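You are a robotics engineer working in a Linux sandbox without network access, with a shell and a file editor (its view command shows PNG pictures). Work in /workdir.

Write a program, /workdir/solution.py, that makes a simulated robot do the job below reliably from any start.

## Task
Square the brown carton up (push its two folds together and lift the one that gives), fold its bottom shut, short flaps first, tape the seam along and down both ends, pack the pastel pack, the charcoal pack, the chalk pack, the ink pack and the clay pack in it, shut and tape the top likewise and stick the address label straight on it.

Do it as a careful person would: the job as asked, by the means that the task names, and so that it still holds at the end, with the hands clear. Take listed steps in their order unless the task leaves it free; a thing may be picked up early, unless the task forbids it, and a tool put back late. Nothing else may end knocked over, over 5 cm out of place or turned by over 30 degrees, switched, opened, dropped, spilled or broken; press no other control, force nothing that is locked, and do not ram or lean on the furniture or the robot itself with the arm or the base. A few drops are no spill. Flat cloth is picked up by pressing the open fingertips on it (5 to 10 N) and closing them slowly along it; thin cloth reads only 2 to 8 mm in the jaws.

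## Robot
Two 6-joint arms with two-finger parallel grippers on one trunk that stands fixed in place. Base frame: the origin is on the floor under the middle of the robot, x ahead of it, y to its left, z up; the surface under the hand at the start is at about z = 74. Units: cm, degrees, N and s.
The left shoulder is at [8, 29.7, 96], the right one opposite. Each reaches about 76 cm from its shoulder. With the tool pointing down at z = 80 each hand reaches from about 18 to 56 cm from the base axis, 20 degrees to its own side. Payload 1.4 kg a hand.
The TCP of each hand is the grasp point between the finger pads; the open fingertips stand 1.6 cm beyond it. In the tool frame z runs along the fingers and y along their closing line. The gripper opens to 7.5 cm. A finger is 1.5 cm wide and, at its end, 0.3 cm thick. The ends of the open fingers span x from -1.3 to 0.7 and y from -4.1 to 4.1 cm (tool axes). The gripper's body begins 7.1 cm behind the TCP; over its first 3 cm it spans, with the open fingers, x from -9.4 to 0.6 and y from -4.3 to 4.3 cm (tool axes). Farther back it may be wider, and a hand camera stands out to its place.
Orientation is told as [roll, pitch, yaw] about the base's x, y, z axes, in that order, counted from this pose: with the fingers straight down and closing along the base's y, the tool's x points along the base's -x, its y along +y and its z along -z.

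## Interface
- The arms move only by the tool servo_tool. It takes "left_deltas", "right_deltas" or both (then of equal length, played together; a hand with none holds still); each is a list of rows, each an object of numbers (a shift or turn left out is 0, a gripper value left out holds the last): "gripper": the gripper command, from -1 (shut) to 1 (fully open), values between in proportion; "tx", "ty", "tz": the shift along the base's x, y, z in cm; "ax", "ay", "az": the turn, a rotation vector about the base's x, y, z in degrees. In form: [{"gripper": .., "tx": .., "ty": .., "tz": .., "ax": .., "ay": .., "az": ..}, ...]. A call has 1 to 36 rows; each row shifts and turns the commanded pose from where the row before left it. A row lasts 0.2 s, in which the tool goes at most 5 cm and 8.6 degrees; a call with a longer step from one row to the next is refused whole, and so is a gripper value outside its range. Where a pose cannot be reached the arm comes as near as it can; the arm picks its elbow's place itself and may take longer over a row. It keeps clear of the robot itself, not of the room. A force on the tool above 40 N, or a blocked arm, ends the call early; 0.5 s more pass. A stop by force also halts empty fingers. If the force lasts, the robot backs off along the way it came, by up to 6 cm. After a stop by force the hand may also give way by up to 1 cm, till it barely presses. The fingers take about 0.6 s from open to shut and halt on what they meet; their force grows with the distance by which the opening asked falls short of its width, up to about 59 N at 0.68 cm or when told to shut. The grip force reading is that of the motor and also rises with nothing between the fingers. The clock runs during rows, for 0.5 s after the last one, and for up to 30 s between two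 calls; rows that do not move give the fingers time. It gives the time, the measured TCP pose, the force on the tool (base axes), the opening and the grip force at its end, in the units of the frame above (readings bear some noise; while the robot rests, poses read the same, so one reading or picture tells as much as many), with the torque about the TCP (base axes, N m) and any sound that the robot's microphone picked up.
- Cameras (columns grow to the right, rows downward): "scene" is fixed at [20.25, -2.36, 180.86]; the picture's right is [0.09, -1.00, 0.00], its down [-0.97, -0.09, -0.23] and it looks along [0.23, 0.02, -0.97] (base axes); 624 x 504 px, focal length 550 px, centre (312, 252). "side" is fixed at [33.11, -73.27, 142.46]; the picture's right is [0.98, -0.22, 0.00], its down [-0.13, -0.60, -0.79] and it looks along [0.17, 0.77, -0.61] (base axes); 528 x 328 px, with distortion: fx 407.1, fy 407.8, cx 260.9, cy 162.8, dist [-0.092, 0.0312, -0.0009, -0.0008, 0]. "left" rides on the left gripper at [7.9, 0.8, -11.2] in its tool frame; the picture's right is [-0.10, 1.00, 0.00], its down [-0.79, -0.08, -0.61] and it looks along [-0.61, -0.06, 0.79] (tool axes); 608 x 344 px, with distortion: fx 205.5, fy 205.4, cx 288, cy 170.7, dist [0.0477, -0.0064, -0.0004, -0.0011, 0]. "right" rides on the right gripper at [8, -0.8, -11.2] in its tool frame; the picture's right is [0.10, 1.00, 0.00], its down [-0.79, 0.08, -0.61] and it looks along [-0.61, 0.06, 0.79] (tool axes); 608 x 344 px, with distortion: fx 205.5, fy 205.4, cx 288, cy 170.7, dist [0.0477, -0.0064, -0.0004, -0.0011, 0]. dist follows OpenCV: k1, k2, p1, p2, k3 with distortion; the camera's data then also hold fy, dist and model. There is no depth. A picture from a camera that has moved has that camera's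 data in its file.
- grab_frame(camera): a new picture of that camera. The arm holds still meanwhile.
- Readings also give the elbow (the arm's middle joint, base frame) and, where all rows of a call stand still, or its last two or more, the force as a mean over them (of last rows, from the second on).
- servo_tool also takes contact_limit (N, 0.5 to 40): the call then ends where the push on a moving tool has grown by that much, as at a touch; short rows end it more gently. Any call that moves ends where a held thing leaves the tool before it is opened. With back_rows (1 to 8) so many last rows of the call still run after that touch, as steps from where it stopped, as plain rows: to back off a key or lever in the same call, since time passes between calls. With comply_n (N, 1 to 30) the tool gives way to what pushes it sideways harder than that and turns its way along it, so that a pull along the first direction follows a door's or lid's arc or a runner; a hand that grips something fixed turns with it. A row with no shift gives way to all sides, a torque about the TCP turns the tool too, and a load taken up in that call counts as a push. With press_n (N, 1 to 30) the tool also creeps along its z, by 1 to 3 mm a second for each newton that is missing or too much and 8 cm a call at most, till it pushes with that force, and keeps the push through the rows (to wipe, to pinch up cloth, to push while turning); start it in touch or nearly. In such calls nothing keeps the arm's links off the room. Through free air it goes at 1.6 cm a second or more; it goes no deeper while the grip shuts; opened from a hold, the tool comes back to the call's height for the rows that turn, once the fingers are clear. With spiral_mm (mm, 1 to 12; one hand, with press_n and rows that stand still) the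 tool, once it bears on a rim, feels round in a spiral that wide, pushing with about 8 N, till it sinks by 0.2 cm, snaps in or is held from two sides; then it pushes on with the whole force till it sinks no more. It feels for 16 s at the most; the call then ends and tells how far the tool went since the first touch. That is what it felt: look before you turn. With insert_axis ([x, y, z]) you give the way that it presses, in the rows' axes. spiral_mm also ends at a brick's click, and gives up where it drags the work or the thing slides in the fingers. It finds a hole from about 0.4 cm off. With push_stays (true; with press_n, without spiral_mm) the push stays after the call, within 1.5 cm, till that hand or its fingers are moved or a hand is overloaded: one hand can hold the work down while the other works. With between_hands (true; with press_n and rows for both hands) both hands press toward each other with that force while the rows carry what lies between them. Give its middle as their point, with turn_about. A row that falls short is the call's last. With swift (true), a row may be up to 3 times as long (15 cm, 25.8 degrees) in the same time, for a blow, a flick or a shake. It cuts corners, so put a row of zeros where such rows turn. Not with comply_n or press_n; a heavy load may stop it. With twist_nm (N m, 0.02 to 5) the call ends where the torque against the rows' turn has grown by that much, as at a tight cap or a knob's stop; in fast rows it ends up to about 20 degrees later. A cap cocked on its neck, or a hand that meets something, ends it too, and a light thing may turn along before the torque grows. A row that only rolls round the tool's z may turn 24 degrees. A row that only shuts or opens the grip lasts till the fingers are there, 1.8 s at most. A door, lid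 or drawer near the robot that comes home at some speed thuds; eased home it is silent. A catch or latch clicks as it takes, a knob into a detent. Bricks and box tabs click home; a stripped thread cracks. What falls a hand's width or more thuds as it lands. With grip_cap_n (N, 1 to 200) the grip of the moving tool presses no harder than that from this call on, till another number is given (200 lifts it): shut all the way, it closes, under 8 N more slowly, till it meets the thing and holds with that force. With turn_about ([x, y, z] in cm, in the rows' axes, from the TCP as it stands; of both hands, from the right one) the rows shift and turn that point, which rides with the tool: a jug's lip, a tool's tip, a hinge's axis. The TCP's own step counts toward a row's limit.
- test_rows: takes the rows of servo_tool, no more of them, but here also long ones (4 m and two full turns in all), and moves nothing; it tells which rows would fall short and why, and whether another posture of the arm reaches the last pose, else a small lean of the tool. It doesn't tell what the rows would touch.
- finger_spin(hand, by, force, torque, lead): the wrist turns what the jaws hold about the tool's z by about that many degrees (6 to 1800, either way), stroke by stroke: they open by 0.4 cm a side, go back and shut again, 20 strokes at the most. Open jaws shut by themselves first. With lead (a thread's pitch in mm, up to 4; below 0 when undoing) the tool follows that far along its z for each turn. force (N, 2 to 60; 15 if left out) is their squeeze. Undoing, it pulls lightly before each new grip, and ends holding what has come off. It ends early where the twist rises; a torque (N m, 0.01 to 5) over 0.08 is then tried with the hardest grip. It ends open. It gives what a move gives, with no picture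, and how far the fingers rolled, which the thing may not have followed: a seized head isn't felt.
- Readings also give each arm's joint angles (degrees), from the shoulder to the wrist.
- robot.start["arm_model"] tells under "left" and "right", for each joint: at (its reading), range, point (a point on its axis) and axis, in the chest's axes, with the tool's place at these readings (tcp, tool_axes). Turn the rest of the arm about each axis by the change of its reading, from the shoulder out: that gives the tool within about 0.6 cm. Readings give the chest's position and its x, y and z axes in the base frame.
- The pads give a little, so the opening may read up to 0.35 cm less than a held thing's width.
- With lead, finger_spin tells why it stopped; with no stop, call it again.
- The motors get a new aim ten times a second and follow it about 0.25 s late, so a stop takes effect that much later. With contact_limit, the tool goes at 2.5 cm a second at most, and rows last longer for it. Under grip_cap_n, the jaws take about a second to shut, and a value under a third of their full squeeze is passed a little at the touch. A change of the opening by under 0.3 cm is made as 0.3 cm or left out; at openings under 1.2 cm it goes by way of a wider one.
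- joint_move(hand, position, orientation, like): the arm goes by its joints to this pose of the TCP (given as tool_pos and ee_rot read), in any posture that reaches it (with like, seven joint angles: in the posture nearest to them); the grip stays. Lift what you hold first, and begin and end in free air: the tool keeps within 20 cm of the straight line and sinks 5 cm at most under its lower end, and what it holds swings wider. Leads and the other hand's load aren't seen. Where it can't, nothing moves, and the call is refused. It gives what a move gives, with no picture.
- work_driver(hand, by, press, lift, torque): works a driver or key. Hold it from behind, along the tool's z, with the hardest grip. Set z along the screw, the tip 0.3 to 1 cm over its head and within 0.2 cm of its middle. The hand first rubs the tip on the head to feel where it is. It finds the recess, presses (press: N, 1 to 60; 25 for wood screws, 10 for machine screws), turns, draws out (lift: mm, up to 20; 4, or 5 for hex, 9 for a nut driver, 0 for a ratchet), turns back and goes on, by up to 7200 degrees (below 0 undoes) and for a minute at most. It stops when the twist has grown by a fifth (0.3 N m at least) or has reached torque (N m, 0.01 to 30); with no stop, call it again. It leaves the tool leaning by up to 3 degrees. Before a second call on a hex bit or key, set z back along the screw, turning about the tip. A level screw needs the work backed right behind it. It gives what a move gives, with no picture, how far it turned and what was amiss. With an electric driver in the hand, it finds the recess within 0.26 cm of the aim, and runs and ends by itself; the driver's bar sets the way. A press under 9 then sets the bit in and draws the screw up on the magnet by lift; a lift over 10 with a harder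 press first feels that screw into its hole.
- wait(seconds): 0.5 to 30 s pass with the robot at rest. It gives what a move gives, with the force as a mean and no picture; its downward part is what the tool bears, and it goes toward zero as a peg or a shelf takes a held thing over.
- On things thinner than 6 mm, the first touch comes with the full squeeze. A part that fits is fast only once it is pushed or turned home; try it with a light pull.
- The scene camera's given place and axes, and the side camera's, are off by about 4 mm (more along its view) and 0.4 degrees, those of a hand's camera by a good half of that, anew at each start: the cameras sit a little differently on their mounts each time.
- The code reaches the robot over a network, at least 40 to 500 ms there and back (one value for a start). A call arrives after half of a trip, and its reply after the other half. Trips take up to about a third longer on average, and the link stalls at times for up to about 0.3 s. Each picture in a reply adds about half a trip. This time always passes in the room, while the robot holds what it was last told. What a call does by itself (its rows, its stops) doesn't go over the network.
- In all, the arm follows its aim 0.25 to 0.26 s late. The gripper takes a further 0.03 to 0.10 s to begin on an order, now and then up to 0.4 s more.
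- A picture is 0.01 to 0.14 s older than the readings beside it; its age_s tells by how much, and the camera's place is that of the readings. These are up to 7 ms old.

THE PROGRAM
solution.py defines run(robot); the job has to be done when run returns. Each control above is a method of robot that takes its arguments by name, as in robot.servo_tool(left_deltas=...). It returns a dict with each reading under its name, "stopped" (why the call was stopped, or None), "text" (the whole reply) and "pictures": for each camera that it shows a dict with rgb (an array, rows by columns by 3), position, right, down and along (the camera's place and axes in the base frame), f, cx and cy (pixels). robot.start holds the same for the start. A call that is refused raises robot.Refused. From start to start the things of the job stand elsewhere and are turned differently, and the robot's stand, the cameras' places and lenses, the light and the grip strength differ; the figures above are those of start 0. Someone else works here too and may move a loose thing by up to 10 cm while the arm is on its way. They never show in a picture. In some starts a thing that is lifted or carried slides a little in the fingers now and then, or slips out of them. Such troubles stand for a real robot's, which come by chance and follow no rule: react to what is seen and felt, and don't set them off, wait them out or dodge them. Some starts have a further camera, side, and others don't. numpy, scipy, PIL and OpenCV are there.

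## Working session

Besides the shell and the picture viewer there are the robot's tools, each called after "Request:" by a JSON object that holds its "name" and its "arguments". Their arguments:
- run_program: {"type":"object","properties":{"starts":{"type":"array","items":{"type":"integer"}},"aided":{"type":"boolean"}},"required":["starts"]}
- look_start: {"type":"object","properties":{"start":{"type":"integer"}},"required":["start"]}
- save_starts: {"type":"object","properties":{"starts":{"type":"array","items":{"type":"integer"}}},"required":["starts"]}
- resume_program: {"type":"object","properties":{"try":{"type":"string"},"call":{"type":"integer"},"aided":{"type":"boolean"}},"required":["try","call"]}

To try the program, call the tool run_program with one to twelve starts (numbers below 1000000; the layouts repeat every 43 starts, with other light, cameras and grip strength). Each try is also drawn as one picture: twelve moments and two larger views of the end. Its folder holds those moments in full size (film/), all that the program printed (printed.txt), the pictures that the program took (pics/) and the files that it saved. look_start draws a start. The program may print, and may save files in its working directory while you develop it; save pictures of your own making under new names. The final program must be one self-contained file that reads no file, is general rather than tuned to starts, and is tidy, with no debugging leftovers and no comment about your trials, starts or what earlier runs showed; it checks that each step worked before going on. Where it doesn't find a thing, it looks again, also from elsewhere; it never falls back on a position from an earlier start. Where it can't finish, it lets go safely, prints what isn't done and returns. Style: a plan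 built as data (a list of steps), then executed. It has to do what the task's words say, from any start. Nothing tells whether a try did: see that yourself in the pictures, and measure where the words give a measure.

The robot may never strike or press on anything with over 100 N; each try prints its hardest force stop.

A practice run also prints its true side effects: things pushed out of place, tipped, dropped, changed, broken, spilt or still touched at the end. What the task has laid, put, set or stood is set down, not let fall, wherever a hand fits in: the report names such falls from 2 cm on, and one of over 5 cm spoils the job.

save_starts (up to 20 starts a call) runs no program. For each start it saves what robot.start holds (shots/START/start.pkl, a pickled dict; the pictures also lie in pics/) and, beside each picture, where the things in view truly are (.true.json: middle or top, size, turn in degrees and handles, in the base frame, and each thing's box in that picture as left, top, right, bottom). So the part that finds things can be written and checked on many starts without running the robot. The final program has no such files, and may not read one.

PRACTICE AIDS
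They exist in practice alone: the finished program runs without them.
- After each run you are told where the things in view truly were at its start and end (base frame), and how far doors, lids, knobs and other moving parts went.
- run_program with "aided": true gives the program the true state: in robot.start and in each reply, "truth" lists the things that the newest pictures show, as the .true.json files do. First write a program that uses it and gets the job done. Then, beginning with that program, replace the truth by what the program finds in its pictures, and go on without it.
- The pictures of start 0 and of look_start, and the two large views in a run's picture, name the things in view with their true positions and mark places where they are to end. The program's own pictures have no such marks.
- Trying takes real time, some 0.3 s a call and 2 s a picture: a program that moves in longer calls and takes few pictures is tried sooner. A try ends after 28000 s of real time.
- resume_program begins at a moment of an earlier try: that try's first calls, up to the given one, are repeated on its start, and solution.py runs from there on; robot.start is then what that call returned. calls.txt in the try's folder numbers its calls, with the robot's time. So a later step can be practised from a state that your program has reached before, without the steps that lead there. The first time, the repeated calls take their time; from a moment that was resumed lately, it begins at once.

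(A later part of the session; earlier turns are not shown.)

Request:
{"name": "run_program", "arguments": {"starts": [39,14,0,10], "aided": true}}

```text
start 39: the program ran to its end; ended at 204 s after 118 calls; force stops 0; side effects: parcel left bottom is still touched; picture: runs/082_start39/film.png
truly, at the start (base frame, cm): brown carton middle [33.1, 3.2, 74.2], turned -80.0 degrees; pastel pack middle [41.2, 26.0, 75.2], turned -178.0 degrees; brown carton inside top [28.7, 2.5, 81.8], turned -80.0 degrees; charcoal pack middle [30.7, 37.0, 75.1], turned 94.0 degrees; chalk pack middle [55.1, 13.8, 75.4], turned -60.0 degrees; ink pack middle [63.8, 33.4, 76.0], turned -92.0 degrees; clay pack middle [63.3, 2.5, 75.2], turned -75.0 degrees; address label middle [68.5, -21.7, 81.5], turned -100.0 degrees; brown carton front bottom flap middle [24.3, 1.8, 74.2], turned to 0.0 degrees (shut 90.0, open 0.0); brown carton left bottom flap middle [24.1, 5.3, 74.8], turned to 0.0 degrees (shut 90.0, open 0.0); brown carton back bottom flap middle [26.8, -13.0, 75.1], turned to 0.0 degrees (shut 90.0, open 0.0); brown carton left wall middle [32.5, 6.7, 74.8], turned to 2.0 degrees (shut 90.0, open 0.0); brown carton back wall middle [35.6, -11.5, 75.1], turned to 178.0 degrees (shut 90.0, open 0.0); brown carton right bottom flap middle [27.8, -16.4, 74.4], turned to -0.0 degrees (shut 90.0, open 0.0); brown carton right wall middle [36.2, -15.0, 74.4], turned to 2.0 degrees (shut 90.0, open 0.0); brown carton front top flap middle [41.8, 4.7, 74.2], turned to 0.0 degrees (shut 90.0, open 0.0)
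truly, at the end (base frame, cm): brown carton middle [36.2, 0.6, 86.6], turned -59.0 degrees; pastel pack middle [41.2, 26.0, 75.2], turned -178.0 degrees; brown carton inside top [42.8, 4.5, 91.1], turned -59.0 degrees; charcoal pack middle [30.7, 37.0, 75.1], turned 94.0 degrees; chalk pack middle [55.1, 13.8, 75.4], turned -60.0 degrees; ink pack middle [63.8, 33.4, 76.0], turned -92.0 degrees; clay pack middle [63.3, 2.5, 75.2], turned -75.0 degrees; address label middle [68.5, -21.7, 81.5], turned -100.0 degrees; brown carton left bottom flap middle [38.0, 12.1, 95.1], turned to 3.1 degrees (shut 90.0, open 0.0); brown carton left wall middle [38.0, 12.3, 86.6], turned to 74.9 degrees (shut 90.0, open 0.0); brown carton right bottom flap middle [48.9, -6.0, 95.0], turned to 15.3 degrees (shut 90.0, open 0.0); brown carton front bottom flap middle [36.1, 0.5, 95.5], turned to -1.1 degrees (shut 90.0, open 0.0); brown carton back bottom flap middle [51.1, 4.8, 95.5], turned to -1.6 degrees (shut 90.0, open 0.0); brown carton back wall middle [51.0, 4.8, 86.6], turned to 105.1 degrees (shut 90.0, open 0.0); brown carton left top flap middle [38.0, 12.3, 78.2], turned to 0.0 degrees (shut 90.0, open 0.0); brown carton right wall middle [49.2, -7.0, 86.6], turned to 74.9 degrees (shut 90.0, open 0.0)
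truly, parts that move: brown carton front bottom flap turns from 90 (shut) to 0 (open) degrees: 0 at the start, -7.3 to 0 on the way, -1.1 at the end; brown carton left bottom flap turns from 90 (shut) to 0 (open) degrees: 0 at the start, -10.8 to 3.4 on the way, 3.1 at the end; brown carton back bottom flap turns from 90 (shut) to 0 (open) degrees: 0 at the start, -8.5 to 0 on the way, -1.6 at the end; brown carton left wall turns from 90 (shut) to 0 (open) degrees: 2 at the start, 2 to 135 on the way, 74.9 at the end; brown carton back wall turns from 90 (shut) to 0 (open) degrees: 178 at the start, 45 to 178 on the way, 105.1 at the end; brown carton right bottom flap turns from 90 (shut) to 0 (open) degrees: -0 at the start, -0 to 30.5 on the way, 15.3 at the end; brown carton right wall turns from 90 (shut) to 0 (open) degrees: 2 at the start, 2 to 92.4 on the way, 74.9 at the end; brown carton front top flap turns from 90 (shut) to 0 (open) degrees: 0 at the start, 0 to 0 on the way, -0 at the end

start 14: the program ran to its end; ended at 490 s after 331 calls; force stops 0; side effects: parcel gun is still touched; picture: runs/082_start14/film.png
truly, at the start (base frame, cm): brown carton middle [40.5, 5.5, 74.2], turned -90.0 degrees; pastel pack middle [41.9, 34.0, 75.2], turned 176.0 degrees; brown carton inside top [36.0, 5.5, 81.8], turned -90.0 degrees; charcoal pack middle [29.4, 36.5, 75.1], turned -10.0 degrees; chalk pack middle [49.9, 24.0, 75.4], turned 163.0 degrees; ink pack middle [63.9, 35.6, 76.0], turned 16.0 degrees; clay pack middle [57.9, 13.8, 75.2], turned -103.0 degrees; address label middle [64.5, -21.0, 81.5], turned -90.0 degrees; brown carton back bottom flap middle [31.6, -9.5, 75.1], turned to 0.0 degrees (shut 90.0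, open 0.0); brown carton front bottom flap middle [31.6, 5.5, 74.2], turned to 0.0 degrees (shut 90.0, open 0.0); brown carton back wall middle [40.5, -9.5, 75.1], turned to 178.0 degrees (shut 90.0, open 0.0); brown carton left bottom flap middle [32.0, 9.0, 74.8], turned to 0.0 degrees (shut 90.0, open 0.0); brown carton right wall middle [40.5, -13.0, 74.4], turned to 2.0 degrees (shut 90.0, open 0.0); brown carton left wall middle [40.5, 9.0, 74.8], turned to 2.0 degrees (shut 90.0, open 0.0); brown carton back top flap middle [49.4, -9.5, 75.1], turned to 0.0 degrees (shut 90.0, open 0.0); brown carton left top flap middle [49.0, 9.0, 74.8], turned to 0.0 degrees (shut 90.0, open 0.0)
truly, at the end (base frame, cm): brown carton middle [38.2, -7.5, 86.6], turned -27.0 degrees; pastel pack middle [41.9, 34.0, 75.2], turned 176.0 degrees; brown carton inside top [41.7, -0.7, 91.1], turned -27.0 degrees; charcoal pack middle [29.4, 36.5, 75.1], turned -10.0 degrees; chalk pack middle [49.7, 27.3, 75.4], turned 179.0 degrees; ink pack middle [63.9, 35.6, 76.0], turned 16.0 degrees; clay pack middle [57.9, 13.8, 75.2], turned -103.0 degrees; address label middle [64.5, -21.0, 81.5], turned -90.0 degrees; red tape gun middle [20.8, 14.9, 108.3], turned -39.0 degrees; brown carton left wall middle [32.1, 4.3, 86.6], turned to 87.6 degrees (shut 90.0, open 0.0); brown carton left bottom flap middle [35.4, 2.4, 91.2], turned to 91.5 degrees (shut 90.0, open 0.0); brown carton back wall middle [45.8, 5.8, 86.6], turned to 92.4 degrees (shut 90.0, open 0.0); brown carton back bottom flap middle [44.1, 2.5, 91.7], turned to 90.5 degrees (shut 90.0, open 0.0); brown carton left top flap middle [32.1, 4.3, 78.2], turned to 0.2 degrees (shut 90.0, open 0.0); brown carton back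 top flap middle [45.8, 5.8, 77.8], turned to 0.5 degrees (shut 90.0, open 0.0); brown carton front bottom flap middle [39.9, -4.1, 91.7], turned to 90.3 degrees (shut 90.0, open 0.0)
truly, parts that move: brown carton back bottom flap turns from 90 (shut) to 0 (open) degrees: 0 at the start, 0 to 90.5 on the way, 90.5 at the end; brown carton front bottom flap turns from 90 (shut) to 0 (open) degrees: 0 at the start, 0 to 90.5 on the way, 90.3 at the end; brown carton back wall turns from 90 (shut) to 0 (open) degrees: 178 at the start, 45 to 178 on the way, 92.4 at the end; brown carton left bottom flap turns from 90 (shut) to 0 (open) degrees: 0 at the start, -8.6 to 157.1 on the way, 91.5 at the end; brown carton right wall turns from 90 (shut) to 0 (open) degrees: 2 at the start, 2 to 92.4 on the way, 87.6 at the end; brown carton left wall turns from 90 (shut) to 0 (open) degrees: 2 at the start, 2 to 135 on the way, 87.6 at the end; brown carton back top flap turns from 90 (shut) to 0 (open) degrees: 0 at the start, -0.7 to 0.8 on the way, 0.5 at the end; brown carton left top flap turns from 90 (shut) to 0 (open) degrees: 0 at the start, 0 to 0.2 on the way, 0.2 at the end

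start 0: the program ran to its end; ended at 75 s after 31 calls; force stops 1, the hardest at 40 N; side effects: none; picture: runs/082_start0/film.png
truly, at the start (base frame, cm): brown carton middle [40.0, 3.1, 74.2], turned -71.0 degrees; pastel pack middle [39.6, 21.8, 75.2], turned 4.0 degrees; brown carton inside top [35.7, 1.7, 81.8], turned -71.0 degrees; charcoal pack middle [43.1, 32.9, 75.1], turned -98.0 degrees; chalk pack middle [54.7, 28.4, 75.4], turned 76.0 degrees; ink pack middle [65.8, 21.6, 76.0], turned -104.0 degrees; clay pack middle [65.0, 12.6, 75.2], turned 78.0 degrees; address label middle [71.5, -22.8, 81.5], turned -119.0 degrees; brown carton back bottom flap middle [36.4, -13.9, 75.1], turned to 0.0 degrees (shut 90.0, open 0.0); brown carton front bottom flap middle [31.5, 0.2, 74.2], turned to 0.0 degrees (shut 90.0, open 0.0); brown carton right bottom flap middle [37.9, -17.1, 74.4], turned to -0.0 degrees (shut 90.0, open 0.0); brown carton left bottom flap middle [30.8, 3.7, 74.8], turned to 0.0 degrees (shut 90.0, open 0.0); brown carton back wall middle [44.8, -11.1, 75.1], turned to 178.0 degrees (shut 90.0, open 0.0); brown carton right wall middle [45.9, -14.4, 74.4], turned to 2.0 degrees (shut 90.0, open 0.0); brown carton left wall middle [38.8, 6.4, 74.8], turned to 2.0 degrees (shut 90.0, open 0.0); brown carton left top flap middle [46.9, 9.2, 74.8], turned to 0.0 degrees (shut 90.0, open 0.0)
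truly, at the end (base frame, cm): brown carton middle [40.0, 3.1, 74.2], turned -71.0 degrees; pastel pack middle [39.6, 21.8, 75.2], turned 4.0 degrees; brown carton inside top [35.7, 1.7, 81.8], turned -71.0 degrees; charcoal pack middle [43.1, 32.9, 75.1], turned -98.0 degrees; chalk pack middle [54.7, 28.4, 75.4], turned 76.0 degrees; ink pack middle [65.8, 21.6, 76.0], turned -104.0 degrees; clay pack middle [65.0, 12.6, 75.2], turned 78.0 degrees; address label middle [71.5, -22.8, 81.5], turned -119.0 degrees; brown carton left wall middle [38.8, 6.4, 74.8], turned to 2.0 degrees (shut 90.0, open 0.0); brown carton right wall middle [45.9, -14.4, 74.4], turned to 2.0 degrees (shut 90.0, open 0.0); brown carton left bottom flap middle [30.8, 3.7, 74.8], turned to 0.0 degrees (shut 90.0, open 0.0); brown carton right bottom flap middle [37.9, -17.1, 74.4], turned to -0.0 degrees (shut 90.0, open 0.0); brown carton back wall middle [44.8, -11.1, 75.1], turned to 178.0 degrees (shut 90.0, open 0.0); brown carton front bottom flap middle [31.5, 0.2, 74.2], turned to 0.0 degrees (shut 90.0, open 0.0); brown carton left top flap middle [46.9, 9.2, 74.8], turned to 0.0 degrees (shut 90.0, open 0.0); brown carton right top flap middle [54.0, -11.6, 74.4], turned to -0.0 degrees (shut 90.0, open 0.0)
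truly, parts that move: brown carton back bottom flap turns from 90 (shut) to 0 (open) degrees: 0 at the start, 0 to 0 on the way, 0 at the end; brown carton front bottom flap turns from 90 (shut) to 0 (open) degrees: 0 at the start, 0 to 0 on the way, 0 at the end; brown carton right bottom flap turns from 90 (shut) to 0 (open) degrees: -0 at the start, -0 to -0 on the way, -0 at the end; brown carton left bottom flap turns from 90 (shut) to 0 (open) degrees: 0 at the start, 0 to 0 on the way, 0 at the end; brown carton back wall turns from 90 (shut) to 0 (open) degrees: 178 at the start, 178 to 178 on the way, 178 at the end; brown carton right wall turns from 90 (shut) to 0 (open) degrees: 2 at the start, 2 to 2 on the way, 2 at the end; brown carton left wall turns from 90 (shut) to 0 (open) degrees: 2 at the start, 2 to 2 on the way, 2 at the end; brown carton left top flap turns from 90 (shut) to 0 (open) degrees: 0 at the start, 0 to 0 on the way, 0 at the end

start 10: the program ran to its end; ended at 220 s after 116 calls; force stops 0; side effects: parcel left bottom is still touched; picture: runs/082_start10/film.png
truly, at the start (base frame, cm): pastel pack middle [45.5, 27.9, 75.2], turned -41.0 degrees; brown carton inside top [46.0, 10.5, 81.8], turned -90.0 degrees; charcoal pack middle [39.3, 36.5, 75.1], turned 92.0 degrees; chalk pack middle [70.9, 8.3, 75.4], turned -44.0 degrees; ink pack middle [67.8, 23.8, 76.0], turned 157.0 degrees; clay pack middle [72.0, 36.3, 75.2], turned 91.0 degrees; address label middle [74.5, -16.0, 81.5], turned -90.0 degrees; brown carton back bottom flap middle [41.6, -4.5, 75.1], turned to 0.0 degrees (shut 90.0, open 0.0); brown carton right bottom flap middle [42.0, -8.0, 74.4], turned to -0.0 degrees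 (shut 90.0, open 0.0); brown carton back wall middle [50.5, -4.5, 75.1], turned to 178.0 degrees (shut 90.0, open 0.0); brown carton right wall middle [50.5, -8.0, 74.4], turned to 2.0 degrees (shut 90.0, open 0.0); brown carton front bottom flap middle [41.6, 10.5, 74.2], turned to 0.0 degrees (shut 90.0, open 0.0); brown carton left bottom flap middle [42.0, 14.0, 74.8], turned to 0.0 degrees (shut 90.0, open 0.0); red tape gun middle [52.4, -24.6, 76.9], turned 2.0 degrees; brown carton right top flap middle [59.0, -8.0, 74.4], turned to -0.0 degrees (shut 90.0, open 0.0); brown carton back top flap middle [59.4, -4.5, 75.1], turned to 0.0 degrees (shut 90.0, open 0.0)
truly, at the end (base frame, cm): brown carton middle [36.8, 2.3, 86.6], turned -62.0 degrees; pastel pack middle [45.5, 28.4, 75.2], turned -42.0 degrees; brown carton inside top [43.5, 5.9, 91.1], turned -62.0 degrees; charcoal pack middle [39.3, 36.5, 75.1], turned 92.0 degrees; chalk pack middle [70.9, 8.3, 75.4], turned -44.0 degrees; ink pack middle [67.8, 23.8, 76.0], turned 157.0 degrees; clay pack middle [72.0, 36.3, 75.2], turned 91.0 degrees; address label middle [74.5, -16.0, 81.5], turned -90.0 degrees; brown carton left bottom flap middle [39.2, 12.8, 95.1], turned to 7.6 degrees (shut 90.0, open 0.0); brown carton left wall middle [39.2, 13.3, 86.6], turned to 70.1 degrees (shut 90.0, open 0.0); brown carton front bottom flap middle [36.7, 2.2, 95.5], turned to -1.5 degrees (shut 90.0, open 0.0); brown carton right bottom flap middle [49.4, -5.7, 95.1], turned to 11.8 degrees (shut 90.0, open 0.0); brown carton back bottom flap middle [52.0, 4.6, 95.5], turned to -1.7 degrees (shut 90.0, open 0.0); brown carton left top flap middle [39.2, 13.3, 78.2], turned to -0.0 degrees (shut 90.0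, open 0.0); brown carton back wall middle [51.9, 4.6, 86.6], turned to 109.9 degrees (shut 90.0, open 0.0); brown carton right wall middle [49.6, -6.5, 86.6], turned to 70.1 degrees (shut 90.0, open 0.0)
truly, parts that move: brown carton back bottom flap turns from 90 (shut) to 0 (open) degrees: 0 at the start, -3.9 to 0 on the way, -1.7 at the end; brown carton right bottom flap turns from 90 (shut) to 0 (open) degrees: -0 at the start, -0 to 28.9 on the way, 11.8 at the end; brown carton back wall turns from 90 (shut) to 0 (open) degrees: 178 at the start, 45 to 178 on the way, 109.9 at the end; brown carton right wall turns from 90 (shut) to 0 (open) degrees: 2 at the start, 2 to 94.1 on the way, 70.1 at the end; brown carton front bottom flap turns from 90 (shut) to 0 (open) degrees: 0 at the start, -3.5 to 0 on the way, -1.5 at the end; brown carton left bottom flap turns from 90 (shut) to 0 (open) degrees: 0 at the start, -8.6 to 7.7 on the way, 7.6 at the end; brown carton right top flap turns from 90 (shut) to 0 (open) degrees: -0 at the start, -0 to 1.3 on the way, 1.3 at the end; brown carton back top flap turns from 90 (shut) to 0 (open) degrees: 0 at the start, 0 to 1 on the way, 1 at the end
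```

```bash
cd /workdir/runs; cut -c1-170 082_start14/log.txt | grep -v CHECKP
```

```text
===== 0 look round
   route right [4] clearance [ 8.5 11.7 13.2 14.2 12.7  9.7  7.1  4.5  1.9  0.1 -0.8]
[9 t24] offset [ 0.4  0.  -0. ] 4 
[12 t34] seek flat [40.8 -1.5 90.4] err [0.3 0.5 0.4]
[12 t34] seek label [ 64.6 -20.5  -0.1] err [ 0.1  0.5 -0.1]
[12 t34] seek gun [ 33.2 -30.9   2.2] err [0.1 0.8 0.2]
[12 t34] seek pastel [ 42.5  34.8 265.7] err [ 0.6  0.8 -0.3]
[12 t34] seek charcoal [29.9 37.3 80.7] err [0.5 0.8 0.7]
[12 t34] seek chalk [ 50.3  24.6 253.7] err [0.4 0.6 0.7]
[12 t34] seek ink [ 64.4  36.1 105.9] err [ 0.5  0.5 -0.1]
[12 t34] seek clay [ 58.3  14.3 348. ] err [0.4 0.5 1. ]
[12 t34] work [40.5  0. ] 22.2 
===== 1 clear the work place
===== 2 lay the gun ready
[12 t34] gun place [ 26. -42.  32.] 1.6 1.6 
[13 t34] seek gun [ 33.2 -31.    2.5] err [0.1 0.7 0.5]
[15 t41] seek gun [ 33.4 -31.6   1.6] err [ 0.3  0.1 -0.4]
[20 t47] gun taken 2.2 | c [40.5 -2.  74.6] yaw 90 shear 2 
===== 3 square the carton up
[27 t57] seek flat [40.8 -1.5 90.3] err [0.3 0.5 0.3]
[30 t64] seek flat [40.8 -1.1 89.9] err [ 0.3  0.9 -0.1]
[31 t67] touch 0.0 11.5 [[41.6 18.6 74.1], [ 41.4 -21.   73.9]] 
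[40 t77] height 0.2 
[44 t83] gap 10 36.7 | c [39.8 -0.4 79.8] yaw 91 shear 2 
[46 t85] gap 12 36.6 | c [39.8 -0.4 79.8] yaw 91 shear 2 
[48 t86] gap 14 36.5 | c [39.8 -0.4 79.8] yaw 91 shear 2 
[50 t88] gap 16 36.4 | c [39.8 -0.4 79.8] yaw 91 shear 2 
[52 t90] gap 18 36.3 | c [39.8 -0.4 79.8] yaw 91 shear 2 
[54 t91] gap 20 36.2 | c [39.8 -0.4 79.8] yaw 91 shear 2 
[56 t93] gap 22 36.1 | c [39.8 -0.4 79.8] yaw 91 shear 2 
[58 t94] gap 24 36.0 | c [39.8 -0.4 79.8] yaw 91 shear 2 
[64 t105] seek flat [40.7  1.1 89.4] err [ 0.3  0.9 -0.6]
[67 t108] seek flat [40.7  1.1 89.5] err [ 0.3  0.9 -0.5]
[68 t111] touch 0.0 11.5 [[41.4 20.9 74.1], [ 41.5 -18.5  73.9]] 
[76 t119] height 0.1 
[80 t126] gap 10 36.6 | c [39.9  1.8 79.8] yaw 91 shear 2 
[82 t127] gap 12 36.5 | c [40.   1.8 79.9] yaw 91 shear 2 
[84 t129] gap 14 36.3 | c [40.   1.8 79.9] yaw 91 shear 2 
[86 t130] gap 16 36.3 | c [40.   1.8 80. ] yaw 91 shear 2 
[88 t132] gap 18 36.1 | c [40.   1.8 80. ] yaw 91 shear 2 
[90 t133] gap 20 36.1 | c [40.   1.8 80. ] yaw 91 shear 2 
[92 t135] gap 22 35.9 | c [40.1  1.8 80. ] yaw 91 shear 2 
[94 t136] gap 24 35.8 | c [40.1  1.8 80. ] yaw 91 shear 2 
[100 t147] seek flat [41.   3.4 89.5] err [0.4 1.  0.5]
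[103 t150] seek flat [40.9  3.4 89.5] err [0.4 1.  0.5]
[104 t152] touch 0.0 11.5 [[41.4 23.3 74.1], [ 40.9 -16.5  73.9]] 
[110 t159] height 0.5 
[114 t166] gap 10 36.3 | c [40.4  4.4 80. ] yaw 90 shear 2 
[116 t167] gap 12 36.2 | c [40.4  4.4 80.1] yaw 90 shear 2 
[118 t169] gap 14 36.1 | c [40.4  4.4 80.1] yaw 90 shear 2 
[120 t170] gap 16 34.6 | c [40.5  4.7 80.6] yaw 91 shear 35 
[122 t172] opening 50 | c [40.6  3.3 82.6] yaw 92 shear 48 
[124 t173] opening 65 | c [40.4  2.7 84.8] yaw 95 shear 68 
[126 t175] opening 80 | c [39.8  2.  85.6] yaw 98 shear 84 
[128 t176] upright 2.3 | c [40.1  0.6 85.7] yaw 99 shear 92 
[134 t206] bent | c [40.6 -6.1 82. ] yaw 104 shear 135 
[137 t210] bent | c [38.2  3.4 85.3] yaw 109 shear 98 
[139 t212] seek tube [ 38.    5.2 104.8  93.1] err [ 0.1  1.1 -0.2] shear 94 
===== 4 stand it bottom up
[142 t223] seek tube [ 38.    5.2 104.9  93.2] err [ 0.1  1.1 -0.1] shear 94 
[145 t228] pinched 0.3 | c [37.6  4.  85.7] yaw 166 shear 93 lb-9
[151 t242] seek carton [ 41.4  -1.  104.2  87.7] err [ 0.3  0.6 -0.8] shear 88 
===== 5 fold the bottom's short flaps
[152 t242] seek carton [ 41.4  -1.  104.2  87.6] err [ 0.3  0.6 -0.8] shear 88 
[154 t246] seek carton [ 41.4  -1.1 103.8  86.5] err [ 0.3  0.5 -1.2] shear 88 
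[158 t251] hold left 0.3 | c [41.1 -1.3 86.6] yaw 106 shear 89 
[160 t260] short right 30 31 7.0 7 5.8 
[161 t261] short right 39 51 5.5 7.9 5.1 
[162 t263] short right 59 69 5.0 7.3 5.3 
[163 t264] short right 77 89 4.4 7.2 5.8 
[164 t265] short right 97 103 5.6 6.6 6.6 
[165 t266] short right 111 119 5.9 6.9 6.8 
[166 t267] short right 127 138 5.8 6.9 6.7 
[167 t269] short right 146 163 6.2 6.5 6.6 
[169 t272] bent | c [41.1 -1.3 86.6] yaw 106 shear 89 rb164
[171 t276] seek carton None 
[173 t280] seek carton None 
[177 t285] hold right 0.3 | c [41.  -1.4 86.6] yaw 105 shear 89 rb96
[180 t289] seek carton None 
[182 t298] short left 30 35 6.4 7 5.8 
[183 t299] short left 43 46 4.2 7.4 5.4 
[184 t300] short left 54 58 4.3 7.9 6.4 
[185 t301] short left 66 71 4.1 8.4 7.3 
[186 t302] short left 79 99 4.0 8.8 7.3 
[187 t304] short left 107 126 6.0 7.4 7.3 
[188 t305] short left 134 158 6.9 6.0 7.2 
[190 t309] bent | c [41.  -1.  86.6] yaw 105 shear 92 lb157 rb96
===== 6 fold the bottom's long flaps
[194 t316] seek carton [ 41.3  -0.3 105.9  92.1] err [0.3 0.7 0.9] shear 92 lb93 rb96
   route right [195] clearance [ 1.8  2.5  3.2  4.2  4.3  4.   4.   3.7  2.3  0.9 -0.5]
[197 t323] seek carton [ 41.3  -0.4 105.9  93.5] err [0.3 0.6 0.9] shear 92 lb93 rb96
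[199 t326] long 20 [27.1 18.2] [7.9 8.9] | c [41.8 -0.8 86.6] yaw 115 shear 87 bb29 fb15 lb92 rb96
[201 t328] long 31 [33.2 22.7] [ 8.3 10.6] | c [41.8 -0.8 86.6] yaw 115 shear 88 bb31 fb18 lb92 rb96
[203 t329] long 36 [36.7 26.9] [ 8.9 12.4] | c [41.8 -0.8 86.6] yaw 115 shear 88 bb32 fb22 lb92 rb96
[205 t330] long 40 [40.4 29.9] [ 9.6 13. ] | c [41.7 -0.6 86.6] yaw 115 shear 89 bb34 fb25 lb92 rb96
[207 t331] long 43 [44.7 31.8] [10.1 13. ] | c [41.7 -0.6 86.6] yaw 115 shear 89 bb38 fb27 lb92 rb96
[209 t332] long 46 [58.  45.5] [ 9.4 13. ] | c [41.4 -0.7 86.6] yaw 117 shear 92 bb49 fb44 lb92 rb96
[211 t334] long 60 [72.3 72.9] [ 8.6 12.1] | c [40.6 -1.3 86.6] yaw 123 shear 92 bb61 fb81 lb92 rb96
[213 t335] long 81 [86.2 89.4] [ 8.7 11.8] | c [40.6 -1.3 86.6] yaw 123 shear 92 bb81 fb90 ft3 lb92 rb96
[216 t343] bent | c [40.6 -1.3 86.6] yaw 123 shear 92 bb90 fb90 lb92 rb96
===== 7 turn the bottom to the gun
[218 t347] seek carton [ 40.7   0.  122.4  91.1] err [ 0.6  0.7 -0.6] shear 87 bb52 fb53 lb92 rb96
[221 t353] seek carton [ 40.3  -0.  121.5  86.9] err [ 0.2  0.6 -1.5] shear 87 bb52 fb53 lb92 rb96
[228 t363] seek carton [ 40.4   0.2 144.6  88.5] err [ 0.1  0.6 -1.4] shear 87 bb52 fb53 lb92 rb96
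===== 8 tape the bottom
[229 t363] seek gun None 
[232 t372] seek gun [ 25.9 -41.4  33.3] err [0.  0.7 0.3]
[234 t377] seek gun [ 25.3 -42.9  32. ] err [-0.6 -0.8 -1. ]
[241 t386] gun taken 2.2 | c None yaw 146 shear 87 bb52 fb53 lb92
[243 t388] seek carton [ 40.4   0.2 144.1  88.2] 
[245 t392] seek carton None 
[253 t402] seam -0.7 | c [40.3 -0.1 86.6] yaw 146 shear 87 bb90 fb90 lb92 rb96
[254 t402] seek carton [ 40.5   0.5 145.1  89. ] err [ 0.1  0.6 -0.9] shear 87 bb90 fb90 lb92 rb96
[257 t411] roller [-17.   -2.5  70. ] [-15.3  -4.2  -1.9] | true [-15.6  -5.8  -3.1  72.8] F [-2.  -0.3 -5.1]
[259 t415] roller [-12.6  -4.5  70.    7. ] [-12.   -6.    0.1] | true [-13.5  -7.7  -1.4  70.6] F [10.1 -2.6 -1.7]
[261 t417] roller [-12.  -4.  70.   5.   3.] [-12.   -5.    0.4] | true [-13.1  -6.8  -1.1  70.5] F [ 6.6 -3.2 -5.5]
[263 t418] roller [-12.   -2.8  70.    5.    3. ] [-11.9  -4.3   0.6] | true [-13.1  -5.9  -1.1  69.8] F [ 3.3 -3.2 -6.1]
[265 t420] roller [-12.   -1.6  70.    5.    3. ] [-11.7  -2.7   0.7] | true [-12.7  -4.6  -0.7  69.9] F [ 3.5 -3.1 -6.2]
[267 t421] roller [-12.   -0.4  70.    5.    3. ] [-11.5  -1.4   0.6] | true [-12.6  -3.2  -0.8  69.6] F [ 3.7 -3.2 -6.8]
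[269 t423] roller [-12.    0.8  70.    3.5   3. ] [-11.5  -0.2   0.5] | true [-12.3  -2.1  -0.8  70.2] F [ 2.1 -1.1 -6.6]
[271 t424] roller [-12.    2.   70.    3.5   3. ] [-11.6   1.2   0.6] | true [-12.3  -0.7  -0.8  70.2] F [ 1.1 -1.6 -5.4]
[273 t425] roller [-12.    3.2  70.    3.5   3. ] [-10.7   2.9   0.7] | true [-10.8   1.2  -0.2  71.3] F [ 0.2 -0.3 -5.5]
   SOUND [274] heard: rip
[275 t429] roller [-9.8  1.2 68.   0.  -5. ] [-9.6  2.7  0.4] | true [-10.5   1.1  -0.5  66.6] F [1.7 0.8 5.7]
[277 t430] roller [-7.9  1.2 66.   0.5 -5. ] [-8.6  2.6  0.1] | true [-9.8  1.2 -1.  62.9] F [3.5 2.3 4.5]
   SOUND [278] heard: rip
[279 t432] roller [-5.9  1.2 66.   0.5 -5. ] [-7.1  2.6 -0.2] | true [-8.1  1.1 -1.4 62.6] F [2.3 0.9 4.8]
   SOUND [280] heard: rip
[281 t433] roller [-4.   1.2 66.   0.5 -5. ] [-5.4  2.6 -0.2] | true [-6.7  1.1 -1.3 61.6] F [2.5 0.9 3.4]
   SOUND [284] heard: rip
[285 t441] roller [-1.   1.2 62.   0.5 -5. ] [-1.7  2.5 -0.2] | true [-3.1  1.1 -1.4 58.5] F [2.1 1.5 6.2]
   SOUND [286] heard: rip
[287 t444] roller [ 2.5  1.2 55.   0.5 -5. ] [ 2.9  2.3 -0.6] | true [ 1.2  1.1 -1.5 53. ] F [0.7 0.1 3.8]
[289 t446] roller [ 6.   1.2 48.   0.5 -5. ] [ 5.6  1.9 -0.9] | true [ 3.6  1.1 -1.7 43.7] F [ 0.6 -0.8  3.1]
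[294 t455] roller [ 7.   1.2 38.   0.  -5. ] [ 6.4  1.5 -1. ] | true [ 4.2  1.3 -1.3 32.7] F [-0.3 -0.1  3.1]
[296 t457] roller [ 7.8  1.2 38.   0.  -5. ] [ 6.5  1.5 -0.9] | true [ 4.4  1.2 -1.4 31.4] F [ 0.1 -3.   2.4]
   SOUND [297] heard: rip
[298 t458] roller [ 8.6  1.2 38.   0.  -5. ] [ 6.9  1.5 -0.4] | true [ 4.7  1.2 -1.  30.8] F [ 0.2 -3.5  1.7]
[300 t459] roller [ 9.4  1.2 38.   0.  -5. ] [ 7.8  1.5 -0.1] | true [ 5.8  1.1 -0.4 31.3] F [-0.1 -4.5  0. ]
   SOUND [301] heard: rip
[302 t461] roller [10.2  1.2 38.   0.  -5. ] [8.7 1.5 0. ] | true [ 6.5  1.1 -0.3 30.9] F [ 0.4 -3.1  0.4]
[304 t462] roller [11.   1.2 38.   0.  -5. ] [9.6 1.5 0.1] | true [ 7.4  1.1 -0.2 30.9] F [ 0.6 -4.1  0. ]
   SOUND [305] heard: rip
[306 t463] roller [11.8  1.2 38.   0.  -5. ] [10.4  1.5  0.2] | true [ 8.4  1.1 -0.2 31.4] F [ 0.6 -3.1  0.5]
[308 t464] roller [12.6  1.2 38.   0.  -5. ] [11.3  1.5  0.1] | true [ 9.2  1.  -0.2 31.6] F [ 1.  -4.   0.5]
   SOUND [309] heard: rip
[310 t466] roller [13.4  1.2 38.   0.  -5. ] [12.1  1.5  0. ] | true [ 9.9  1.1 -0.  30.8] F [ 2.1 -3.9  0.9]
[312 t467] roller [14.2  1.2 38.   0.  -5. ] [13.1  1.5  0.1] | true [11.1  1.  -0.2 31.6] F [ 0.  -3.5 -0.6]
[314 t468] roller [15.   1.2 38.   0.  -5. ] [16.1 -1.3  0.6] | true [14.5 -3.   0.8 37.3] F [-0.1 -1.6 -5.1]
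[316 t470] roller [14.7  1.2 38. ] [15.6 -1.2  0.4] | true [13.5 -2.   0.9 34. ] F [-0.2  1.4 -4. ]
   SOUND [317] heard: rip
[318 t473] roller [ 14.   0.  38. -10.] [12.4 -0.5 -0.7] | true [11.1 -1.2 -0.1 30.8] F [-5.8  6.8 -4.3]
   SOUND [319] heard: rip
[320 t475] roller [ 14.  -2.  38. -10.] [12.4 -1.5 -0.6] | true [11.1 -2.2 -0.1 31.5] F [-7.1  5.9 -1.8]
[322 t476] roller [ 14.  -4.  38. -10.] [12.4 -2.9 -0.3] | true [11.2 -3.7  0.1 32.1] F [-7.7  3.8 -3. ]
   SOUND [323] heard: rip
[324 t477] roller [ 14.   -5.5  38.  -10. ] [12.5 -4.4 -0.1] | true [11.1 -5.1  0.3 32.1] F [-7.3  3.5 -2. ]
   SOUND [325] heard: snap
[326 t479] roller [14.  -5.5 55.  -7. ] [11.8 -4.9  0.3] | true [10.8 -6.3 -0.  48. ] F [-4.8  5.2 -2.6]
[328 t482] roller [17.1 -5.  57. ] [16.3 -5.6 -0. ] | true [14.6 -7.3 -0.4 53.2] F [ 0.5 -3.2 -4.7]
   !! [331] ['right hand out of reach, approached as far as the arm can: row 6 (row 6: the arm would meet the other arm; short by 0.9 cm and 0.0 degrees)']
Traceback (most recent call last):
  File "/workdir/dev/dv.py", line 62, in logged
    try: yield
         ^^^^^
  File "solution.py", line 4, in run
    with logged(): run_plan(DRig(robot),0,22)
                   ~~~~~~~~^^^^^^^^^^^^^^^^^^
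  File "/workdir/dev/dv.py", line 106, in run_plan
    g.tag='s%02d'%i; print('=====',i,words); step(g,*args); g.save('%02d'%i)
                                             ~~~~^^^^^^^^^
  File "/workdir/parts/p7_tape.py", line 193, in tape
    tape_down_second_end(job, roller)
    ~~~~~~~~~~~~~~~~~~~~^^^^^^^^^^^^^
  File "/workdir/parts/p7_tape.py", line 184, in tape_down_second_end
    roller.go((edge + 7, -3, 60), (edge + 9, 7, 55), speed=2)
    ~~~~~~~~~^^^^^^^^^^^^^^^^^^^^^^^^^^^^^^^^^^^^^^^^^^^^^^^^
  File "/workdir/parts/p7_tape.py", line 137, in go
    self.job.line("right", *[self.aim(*step) for step in steps], speed=speed, spin=4)
    ~~~~~~~~~~~~~^^^^^^^^^^^^^^^^^^^^^^^^^^^^^^^^^^^^^^^^^^^^^^^^^^^^^^^^^^^^^^^^^^^^
  File "/workdir/parts/p1_motion.py", line 174, in line
    return self.follow({hand: poses}, widths=None if width is None else {hand: width}, **options)
           ~~~~~~~~~~~^^^^^^^^^^^^^^^^^^^^^^^^^^^^^^^^^^^^^^^^^^^^^^^^^^^^^^^^^^^^^^^^^^^^^^^^^^^
  File "/workdir/parts/p1_motion.py", line 171, in follow
    return self.play({hand: path[1:] for hand, path in paths.items()}, **options)
           ~~~~~~~~~^^^^^^^^^^^^^^^^^^^^^^^^^^^^^^^^^^^^^^^^^^^^^^^^^^^^^^^^^^^^^
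  File "/workdir/parts/p1_motion.py", line 157, in play
    raise Failed(f"the move was stopped: {stop}")
dv.Failed: the move was stopped: out of reach
```

```bash
cd /workdir/runs; tail -n 14 082_start0/log.txt | cut -c1-170; echo; grep -v -e CHECKP -e '^  File' -e '^    ' 082_start39/log.txt | sed -n '/== 3/,$p' | cut -c1-150 | head -42
```

```text
  File "/workdir/dev/dv.py", line 106, in run_plan
    g.tag='s%02d'%i; print('=====',i,words); step(g,*args); g.save('%02d'%i)
                                             ~~~~^^^^^^^^^
  File "/workdir/parts/p5_square.py", line 134, in square
    aside = reach_folds(job)
  File "/workdir/parts/p5_square.py", line 41, in reach_folds
    job.follow({hand: [shifted(down[hand], (over[hand][0] - job.pose(hand)[0]) * (1, 1, 0))] for hand in SIDE}, speed=1.2, hold=2)
    ~~~~~~~~~~^^^^^^^^^^^^^^^^^^^^^^^^^^^^^^^^^^^^^^^^^^^^^^^^^^^^^^^^^^^^^^^^^^^^^^^^^^^^^^^^^^^^^^^^^^^^^^^^^^^^^^^^^^^^^^^^^^^^
  File "/workdir/parts/p1_motion.py", line 171, in follow
    return self.play({hand: path[1:] for hand, path in paths.items()}, **options)
           ~~~~~~~~~^^^^^^^^^^^^^^^^^^^^^^^^^^^^^^^^^^^^^^^^^^^^^^^^^^^^^^^^^^^^^
  File "/workdir/parts/p1_motion.py", line 157, in play
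    raise Failed(f"the move was stopped: {stop}")
dv.Failed: the move was stopped: stopped in row 9 (left hand): the force on the tool passed its limit at 40 N (the readings are from after the stop); the commanded pose i

===== 3 square the carton up
[28 t57] seek flat [ 34.4  -4.4 100.3] err [ 0.  -0.2  0.3]
[31 t64] seek flat [ 34.4  -4.2 100.2] err [-0.   0.   0.2]
[32 t67] touch 0.0 11.5 [[30.6 15.7 74.1], [ 37.4 -24.   74. ]] 
[41 t76] height 0.3 
[45 t83] gap 10 37.3 | c [34.2 -2.7 80. ] yaw 98 shear 2 
[47 t84] gap 12 37.2 | c [34.1 -2.7 80. ] yaw 99 shear 2 
[49 t85] gap 14 37.1 | c [34.1 -2.7 80. ] yaw 99 shear 2 
[51 t86] gap 16 37.1 | c [34.1 -2.7 80. ] yaw 99 shear 4 
[53 t88] gap 18 35.6 | c [33.9 -2.4 80.4] yaw 98 shear 34 
[55 t89] opening 50 | c [34.7 -2.9 83. ] yaw 98 shear 52 
[57 t91] opening 65 | c [37.  -1.  84.8] yaw 101 shear 67 
[59 t92] opening 80 | c [39.   2.2 85.8] yaw 101 shear 84 
[61 t94] upright 3.0 | c [39.4  0.5 85.8] yaw 103 shear 92 
[67 t123] bent | c [39.2 -6.8 81.8] yaw 105 shear 135 
[70 t127] bent | c [36.6  2.6 85.4] yaw 118 shear 96 
[72 t129] seek tube [ 36.    3.6 107.1  93.6] err [-0.2  0.7  0.1] shear 94 
===== 4 stand it bottom up
[75 t140] seek tube [ 36.    3.6 106.9  93.5] err [-0.1  0.6 -0.1] shear 94 
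[78 t144] pinched 0.3 | c [36.2  3.  85.4] yaw 114 shear 94 lb-11
[84 t159] seek carton [ 41.5   0.4 105.3  87.5] err [ 0.2  0.2 -1.7] shear 87 
===== 5 fold the bottom's short flaps
[85 t159] seek carton [ 41.6   0.4 105.5  87.7] err [ 0.3  0.2 -1.5] shear 87 
[87 t163] seek carton [ 41.5   0.5 105.3  87.3] err [ 0.2  0.2 -1.7] shear 87 
[91 t168] hold left 0.3 | c [41.3  0.7 86.6] yaw 108 shear 88 
[93 t177] short right 30 29 6.7 7 5.8 
[94 t178] short right 37 42 6.4 8.1 5.2 
[95 t179] short right 50 47 4.7 8.4 4.9 
[96 t180] short right 55 48 4.4 9.7 5.6 
[97 t181] short right 56 49 4.4 11.5 6.4 
[98 t182] short right 57 50 4.4 12.0 7.3 
[99 t182] short right 58 50 4.4 12.0 7.3 
[100 t183] short right 58 50 4.3 12.0 7.3 
[101 t184] short right 58 50 4.4 12.0 7.3 
[102 t185] short right 58 50 4.4 12.0 7.3 
[103 t186] short right 58 50 4.4 12.0 7.3 
[104 t186] short right 58 50 4.4 12.0 7.3 
[105 t187] short right 58 50 4.4 12.0 7.3 
[106 t188] short right 58 50 4.4 12.0 7.3 
[107 t189] short right 58 50 4.4 12.0 7.3 
[108 t190] short right 58 50 4.4 12.0 7.3 
[109 t191] short right 58 50 4.4 12.0 7.3 
```

```bash
cd /workdir/runs; grep -v -e CHECKP -e '^  File' -e '^    ' 082_start0/log.txt | sed -n '/== 3/,$p' | cut -c1-200; tail -n 3 082_start0/calls.txt | cut -c1-600; ls 082_start0 082_start0/film; grep -v -e CHECKP -e '^  File' -e '^    ' 082_start10/log.txt | sed -n '/== 3/,$p' | cut -c1-130 | head -36
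```

```text
===== 3 square the carton up
[27 t63] seek flat [ 42.4  -3.9 109.2] err [-0.   0.1  0.2]
[30 t71] seek flat [ 42.3  -3.7 109.2] err [-0.1  0.3  0.2]
   !! [31] stopped in row 9 (left hand): the force on the tool passed its limit at 40 N (the readings are from after the 
Traceback (most recent call last):
dv.Failed: the move was stopped: stopped in row 9 (left hand): the force on the tool passed its limit at 40 N (the readings are from after the stop); the commanded pose is now the measured one
29 71.4 s servo_tool
30 71.8 s grab_frame
31 74.7 s servo_tool
082_start0:
calls.txt
ck_00.pkl
ck_01.pkl
ck_02.pkl
film
film.png
log.txt
p001_s00_scene.pkl
p001_s00_scene.png
p002_s00_scene.pkl
p002_s00_scene.png
p003_s02_scene.pkl
p003_s02_scene.png
p004_s02_right.pkl
p004_s02_right.png
p005_s03_scene.pkl
p005_s03_scene.png
p006_s03_scene.pkl
p006_s03_scene.png
pics
printed.txt
solution.py

082_start0/film:
00_0s.png
01_7s.png
02_18s.png
03_18s.png
04_25s.png
05_37s.png
06_40s.png
07_51s.png
08_58s.png
09_64s.png
10_71s.png
11_75s.png
===== 3 square the carton up
[27 t61] seek flat [50.3  3.4 90.6] err None
[30 t68] seek flat [50.3  3.6 90.2] err None
[31 t71] touch -2.0 10.9 [[49.2 23.6 74.1], [ 48.8 -16.1  74. ]] 
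[39 t80] height 0.2 
[43 t87] gap 10 36.0 | c [50.6  4.4 79.8] yaw nan shear 2 
[45 t89] gap 12 35.9 | c [50.6  4.4 79.9] yaw nan shear 2 
[47 t91] gap 14 35.7 | c [50.8  4.4 80. ] yaw nan shear 2 
[49 t92] gap 16 35.6 | c [50.8  4.4 80. ] yaw nan shear 2 
[51 t94] gap 18 34.2 | c [50.8  4.6 80.4] yaw 90 shear 34 
[53 t96] opening 50 | c [49.5  3.3 82. ] yaw 94 shear 44 
[55 t98] opening 65 | c [46.3  2.5 83.9] yaw 98 shear 60 
[57 t100] opening 80 | c [44.1  1.8 85.3] yaw 94 shear 78 
[59 t102] upright 2.7 | c [44.3 -0.8 85.6] yaw 94 shear 91 
[65 t132] bent | c [46.6 -7.2 82.1] yaw 95 shear 135 
[68 t137] bent | c [45.6  2.6 85.4] yaw 81 shear 98 
[70 t139] seek tube [45.7  4.4 89.6 93.5] err [-0.3  1.1  0.6] shear 94 
===== 4 stand it bottom up
[73 t148] seek tube [45.7  4.4 89.6 93.4] err [-0.3  1.1  0.6] shear 94 
[76 t153] pinched 0.3 | c [45.8  3.1 85.7] yaw 112 shear 94 lb-9
[82 t169] seek carton [ 42.2  -0.5 101.6  87.5] err [-0.2  0.5 -0.4] shear 88 
===== 5 fold the bottom's short flaps
[83 t169] seek carton [ 42.2  -0.5 101.5  87.4] err [-0.2  0.6 -0.5] shear 88 
[85 t174] seek carton [ 42.2  -0.5 101.4  87.4] err [-0.2  0.6 -0.6] shear 88 
[89 t179] hold left 0.2 | c [42.1  0.2 86.6] yaw 102 shear 87 
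[91 t189] short right 30 32 7.2 7 5.8 
[92 t190] short right 40 47 5.3 7.8 5.0 
[93 t191] short right 55 55 2.9 7.8 5.3 
[94 t192] short right 63 66 3.3 8.8 7.0 
[95 t193] short right 74 85 2.6 9.4 7.3 
[96 t195] short right 93 99 2.5 9.0 7.3 
[97 t196] short right 107 100 2.5 9.3 7.3 
[98 t197] short right 108 100 2.4 11.1 7.3 
[99 t198] short right 108 102 2.3 12.0 7.3 
[100 t199] short right 110 101 2.2 12.0 7.3 
[101 t200] short right 109 101 2.2 12.0 7.3 
```

View /workdir/runs/082_start0/film/11_75s.png

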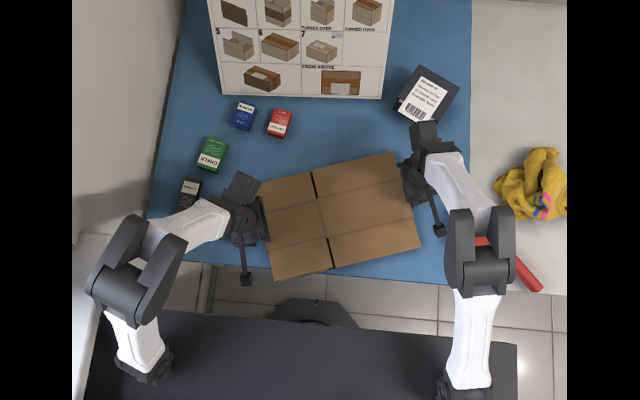

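```bash
cd /workdir/dev; ls; sed -n 1,200p s_c.py | cut -c1-220 | head -70
```

```text
__pycache__
avg_gun.py
cam.py
chk1.py
colstat.py
dv.py
ed.py
found.pkl
kin.py
lay.py
layouts.pkl
mklay.py
mock.py
mock2.py
reach_anchor.py
reach_anchor2.py
reach_gun.py
reach_gun2.py
reach_gun3.py
reach_gun4.py
reach_gun5.py
reach_label.py
reach_p6.py
reach_p7.py
reach_pack.py
reach_pinch.py
reach_sq.py
reach_t1.py
reach_v2.py
reach_v2b.py
rig.py
room.py
s_c.py
s_d.py
s_e.py
s_f.py
s_g.py
s_h.py
s_i.py
scanw.py
showcol.py
stage_a.py
stage_a2.py
stage_b.py
stage_b2.py
stage_b3.py
stage_c.py
t_find.py
t_grasp.py
t_mat.py
t_mock1.py
t_park.py
t_room.py
tmp.py
tops.py
from dv import *
def axes(yaw): return turn(Z,yaw)@X, turn(Z,yaw)@-Y
def short_pose(h,c,yaw,zh,th,out=0,r=5.8,pitch=10):
    A,B=axes(yaw); a=A*SIDE[h]
    lean=np.interp(th,[0,35,80,100,130,160],[4,8,40,40,28,12]); w=43-lean
    dirn=lambda t: cos(t)*Z-sin(t)*a
    hinge=V(*c[:2],zh)+a*11.2
    p=hinge+7.5*dirn(th)-(7.5-r)*dirn(max(th,w)); n=dirn(max(th,w)+90)
    R=turn(A,-pitch)@frame(-a*sin(lean)-Z*cos(lean),a)
    o=V(np.interp(th,[45,80],[-0.7,0.4]),0,1.6)
    return placing(o,p-n*(0.2+out),R),o,n
def hold_short(h,c,yaw,zh,depth):
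    A,B=axes(yaw); R=frame(B*sin(28)-Z*cos(28),-B)
    return placing(V(0,0,1.6),V(*c[:2],zh+3)+A*SIDE[h]*11.2+B*0.5-R[:,2]*(4.5-depth)/cos(28),R)
def hold_long(h,c,yaw,zh,depth,lean=38,at=7.0,side=-1):
    A,B=axes(yaw); a=A*SIDE[h]
    R=frame(-a*sin(lean)-Z*cos(lean),a)
    tip=V(*c[:2],zh+7.85-4.5)+a*at+B*side*7.7-R[:,2]*(4.5-depth)/cos(lean)
    return placing(V(0,0,1.6),tip,R)
def take(g,h,pose):
    g.travel(h,pose(-2),width=5,hold=1); g.line(h,pose(4.5),speed=2,hold=1); g.settle(h,pose(4.5)[0]); g.grip(h,0)
def short(g,h,c,yaw,zh,hold=3,r=5.8,lim=152):
    o='left' if h=='right' else 'right'; A,B=axes(yaw); a=A*SIDE[h]
    g.travel(h,short_pose(h,c,yaw,zh,0,3)[0],width=0,hold=1)
    rest=g.aim[o]; p0=g.pose(o)[0]; moved=np.zeros(3); F=8.; dr=0; side=0
    def aims(th,F):
        pose,spot,n=short_pose(h,c+moved+B*side,yaw,zh,th,r=r+dr)
        return pushing(h,pose,spot,F*n),pushing(o,rest,V(0,0,0),-0.7*F*n*(1,1,0))
    g.follow(dict(zip((h,o),zip(aims(0,0),aims(15,3.5),aims(30,6)))),speed=1.2,spin=5); goal=30
    for i in range(20):
        moved=(g.pose(o)[0]-p0)*(1,1,0)
        d=g.spot(h,short_pose(h,c,yaw,zh,goal)[1])-(V(*c[:2],zh)+a*11.2+moved)
        th=(np.degrees(np.arctan2(-d@a,d[2]))+40)%360-38; rm=np.hypot(d@a,d[2])
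        g.box('goal %d th %d r %.1f F %.1f dr %.1f'%(goal,th,rm,F,dr))
        if th>lim: break
        F=np.clip(F+0.12*(goal+8-th),3,12) if i else F; dr=np.clip(dr+0.6*(r-rm),-1.5,1.5); side=np.clip(side-0.5*d@B,-1.5,1.5)
        goal=min(th+8,lim); g.follow(dict(zip((h,o),zip(aims(goal,F)))),speed=1.2,spin=5)
    g.wait(hold); g.box('held')
    g.follow({h:[short_pose(h,c,yaw,zh,th)[0] for th in (min(130,lim-5),100)]+[short_pose(h,c,yaw,zh,80,4)[0],short_pose(h,c,yaw,zh,30,7)[0]],o:[rest]*4},speed=2)
    return g.box('free')
def shorts(g,c,yaw,zh,**k):
    g.solids['carton']=block((c[0],c[1],zh-4.8),(11.3,7.8,12.5),turn(Z,yaw))
    take(g,'left',lambda d:hold_short('left',c,yaw,zh,d)); g.box('held')
    c,yaw=short(g,"right",c,yaw,zh,**k)
    take(g,'right',lambda d:hold_long('right',c,yaw,zh,d)); g.box('held')
    g.grip('left',5); g.line('left',hold_short('left',c,yaw,zh,-2)); g.box('changed')
    return short(g,"left",c,yaw,zh,**k)
```

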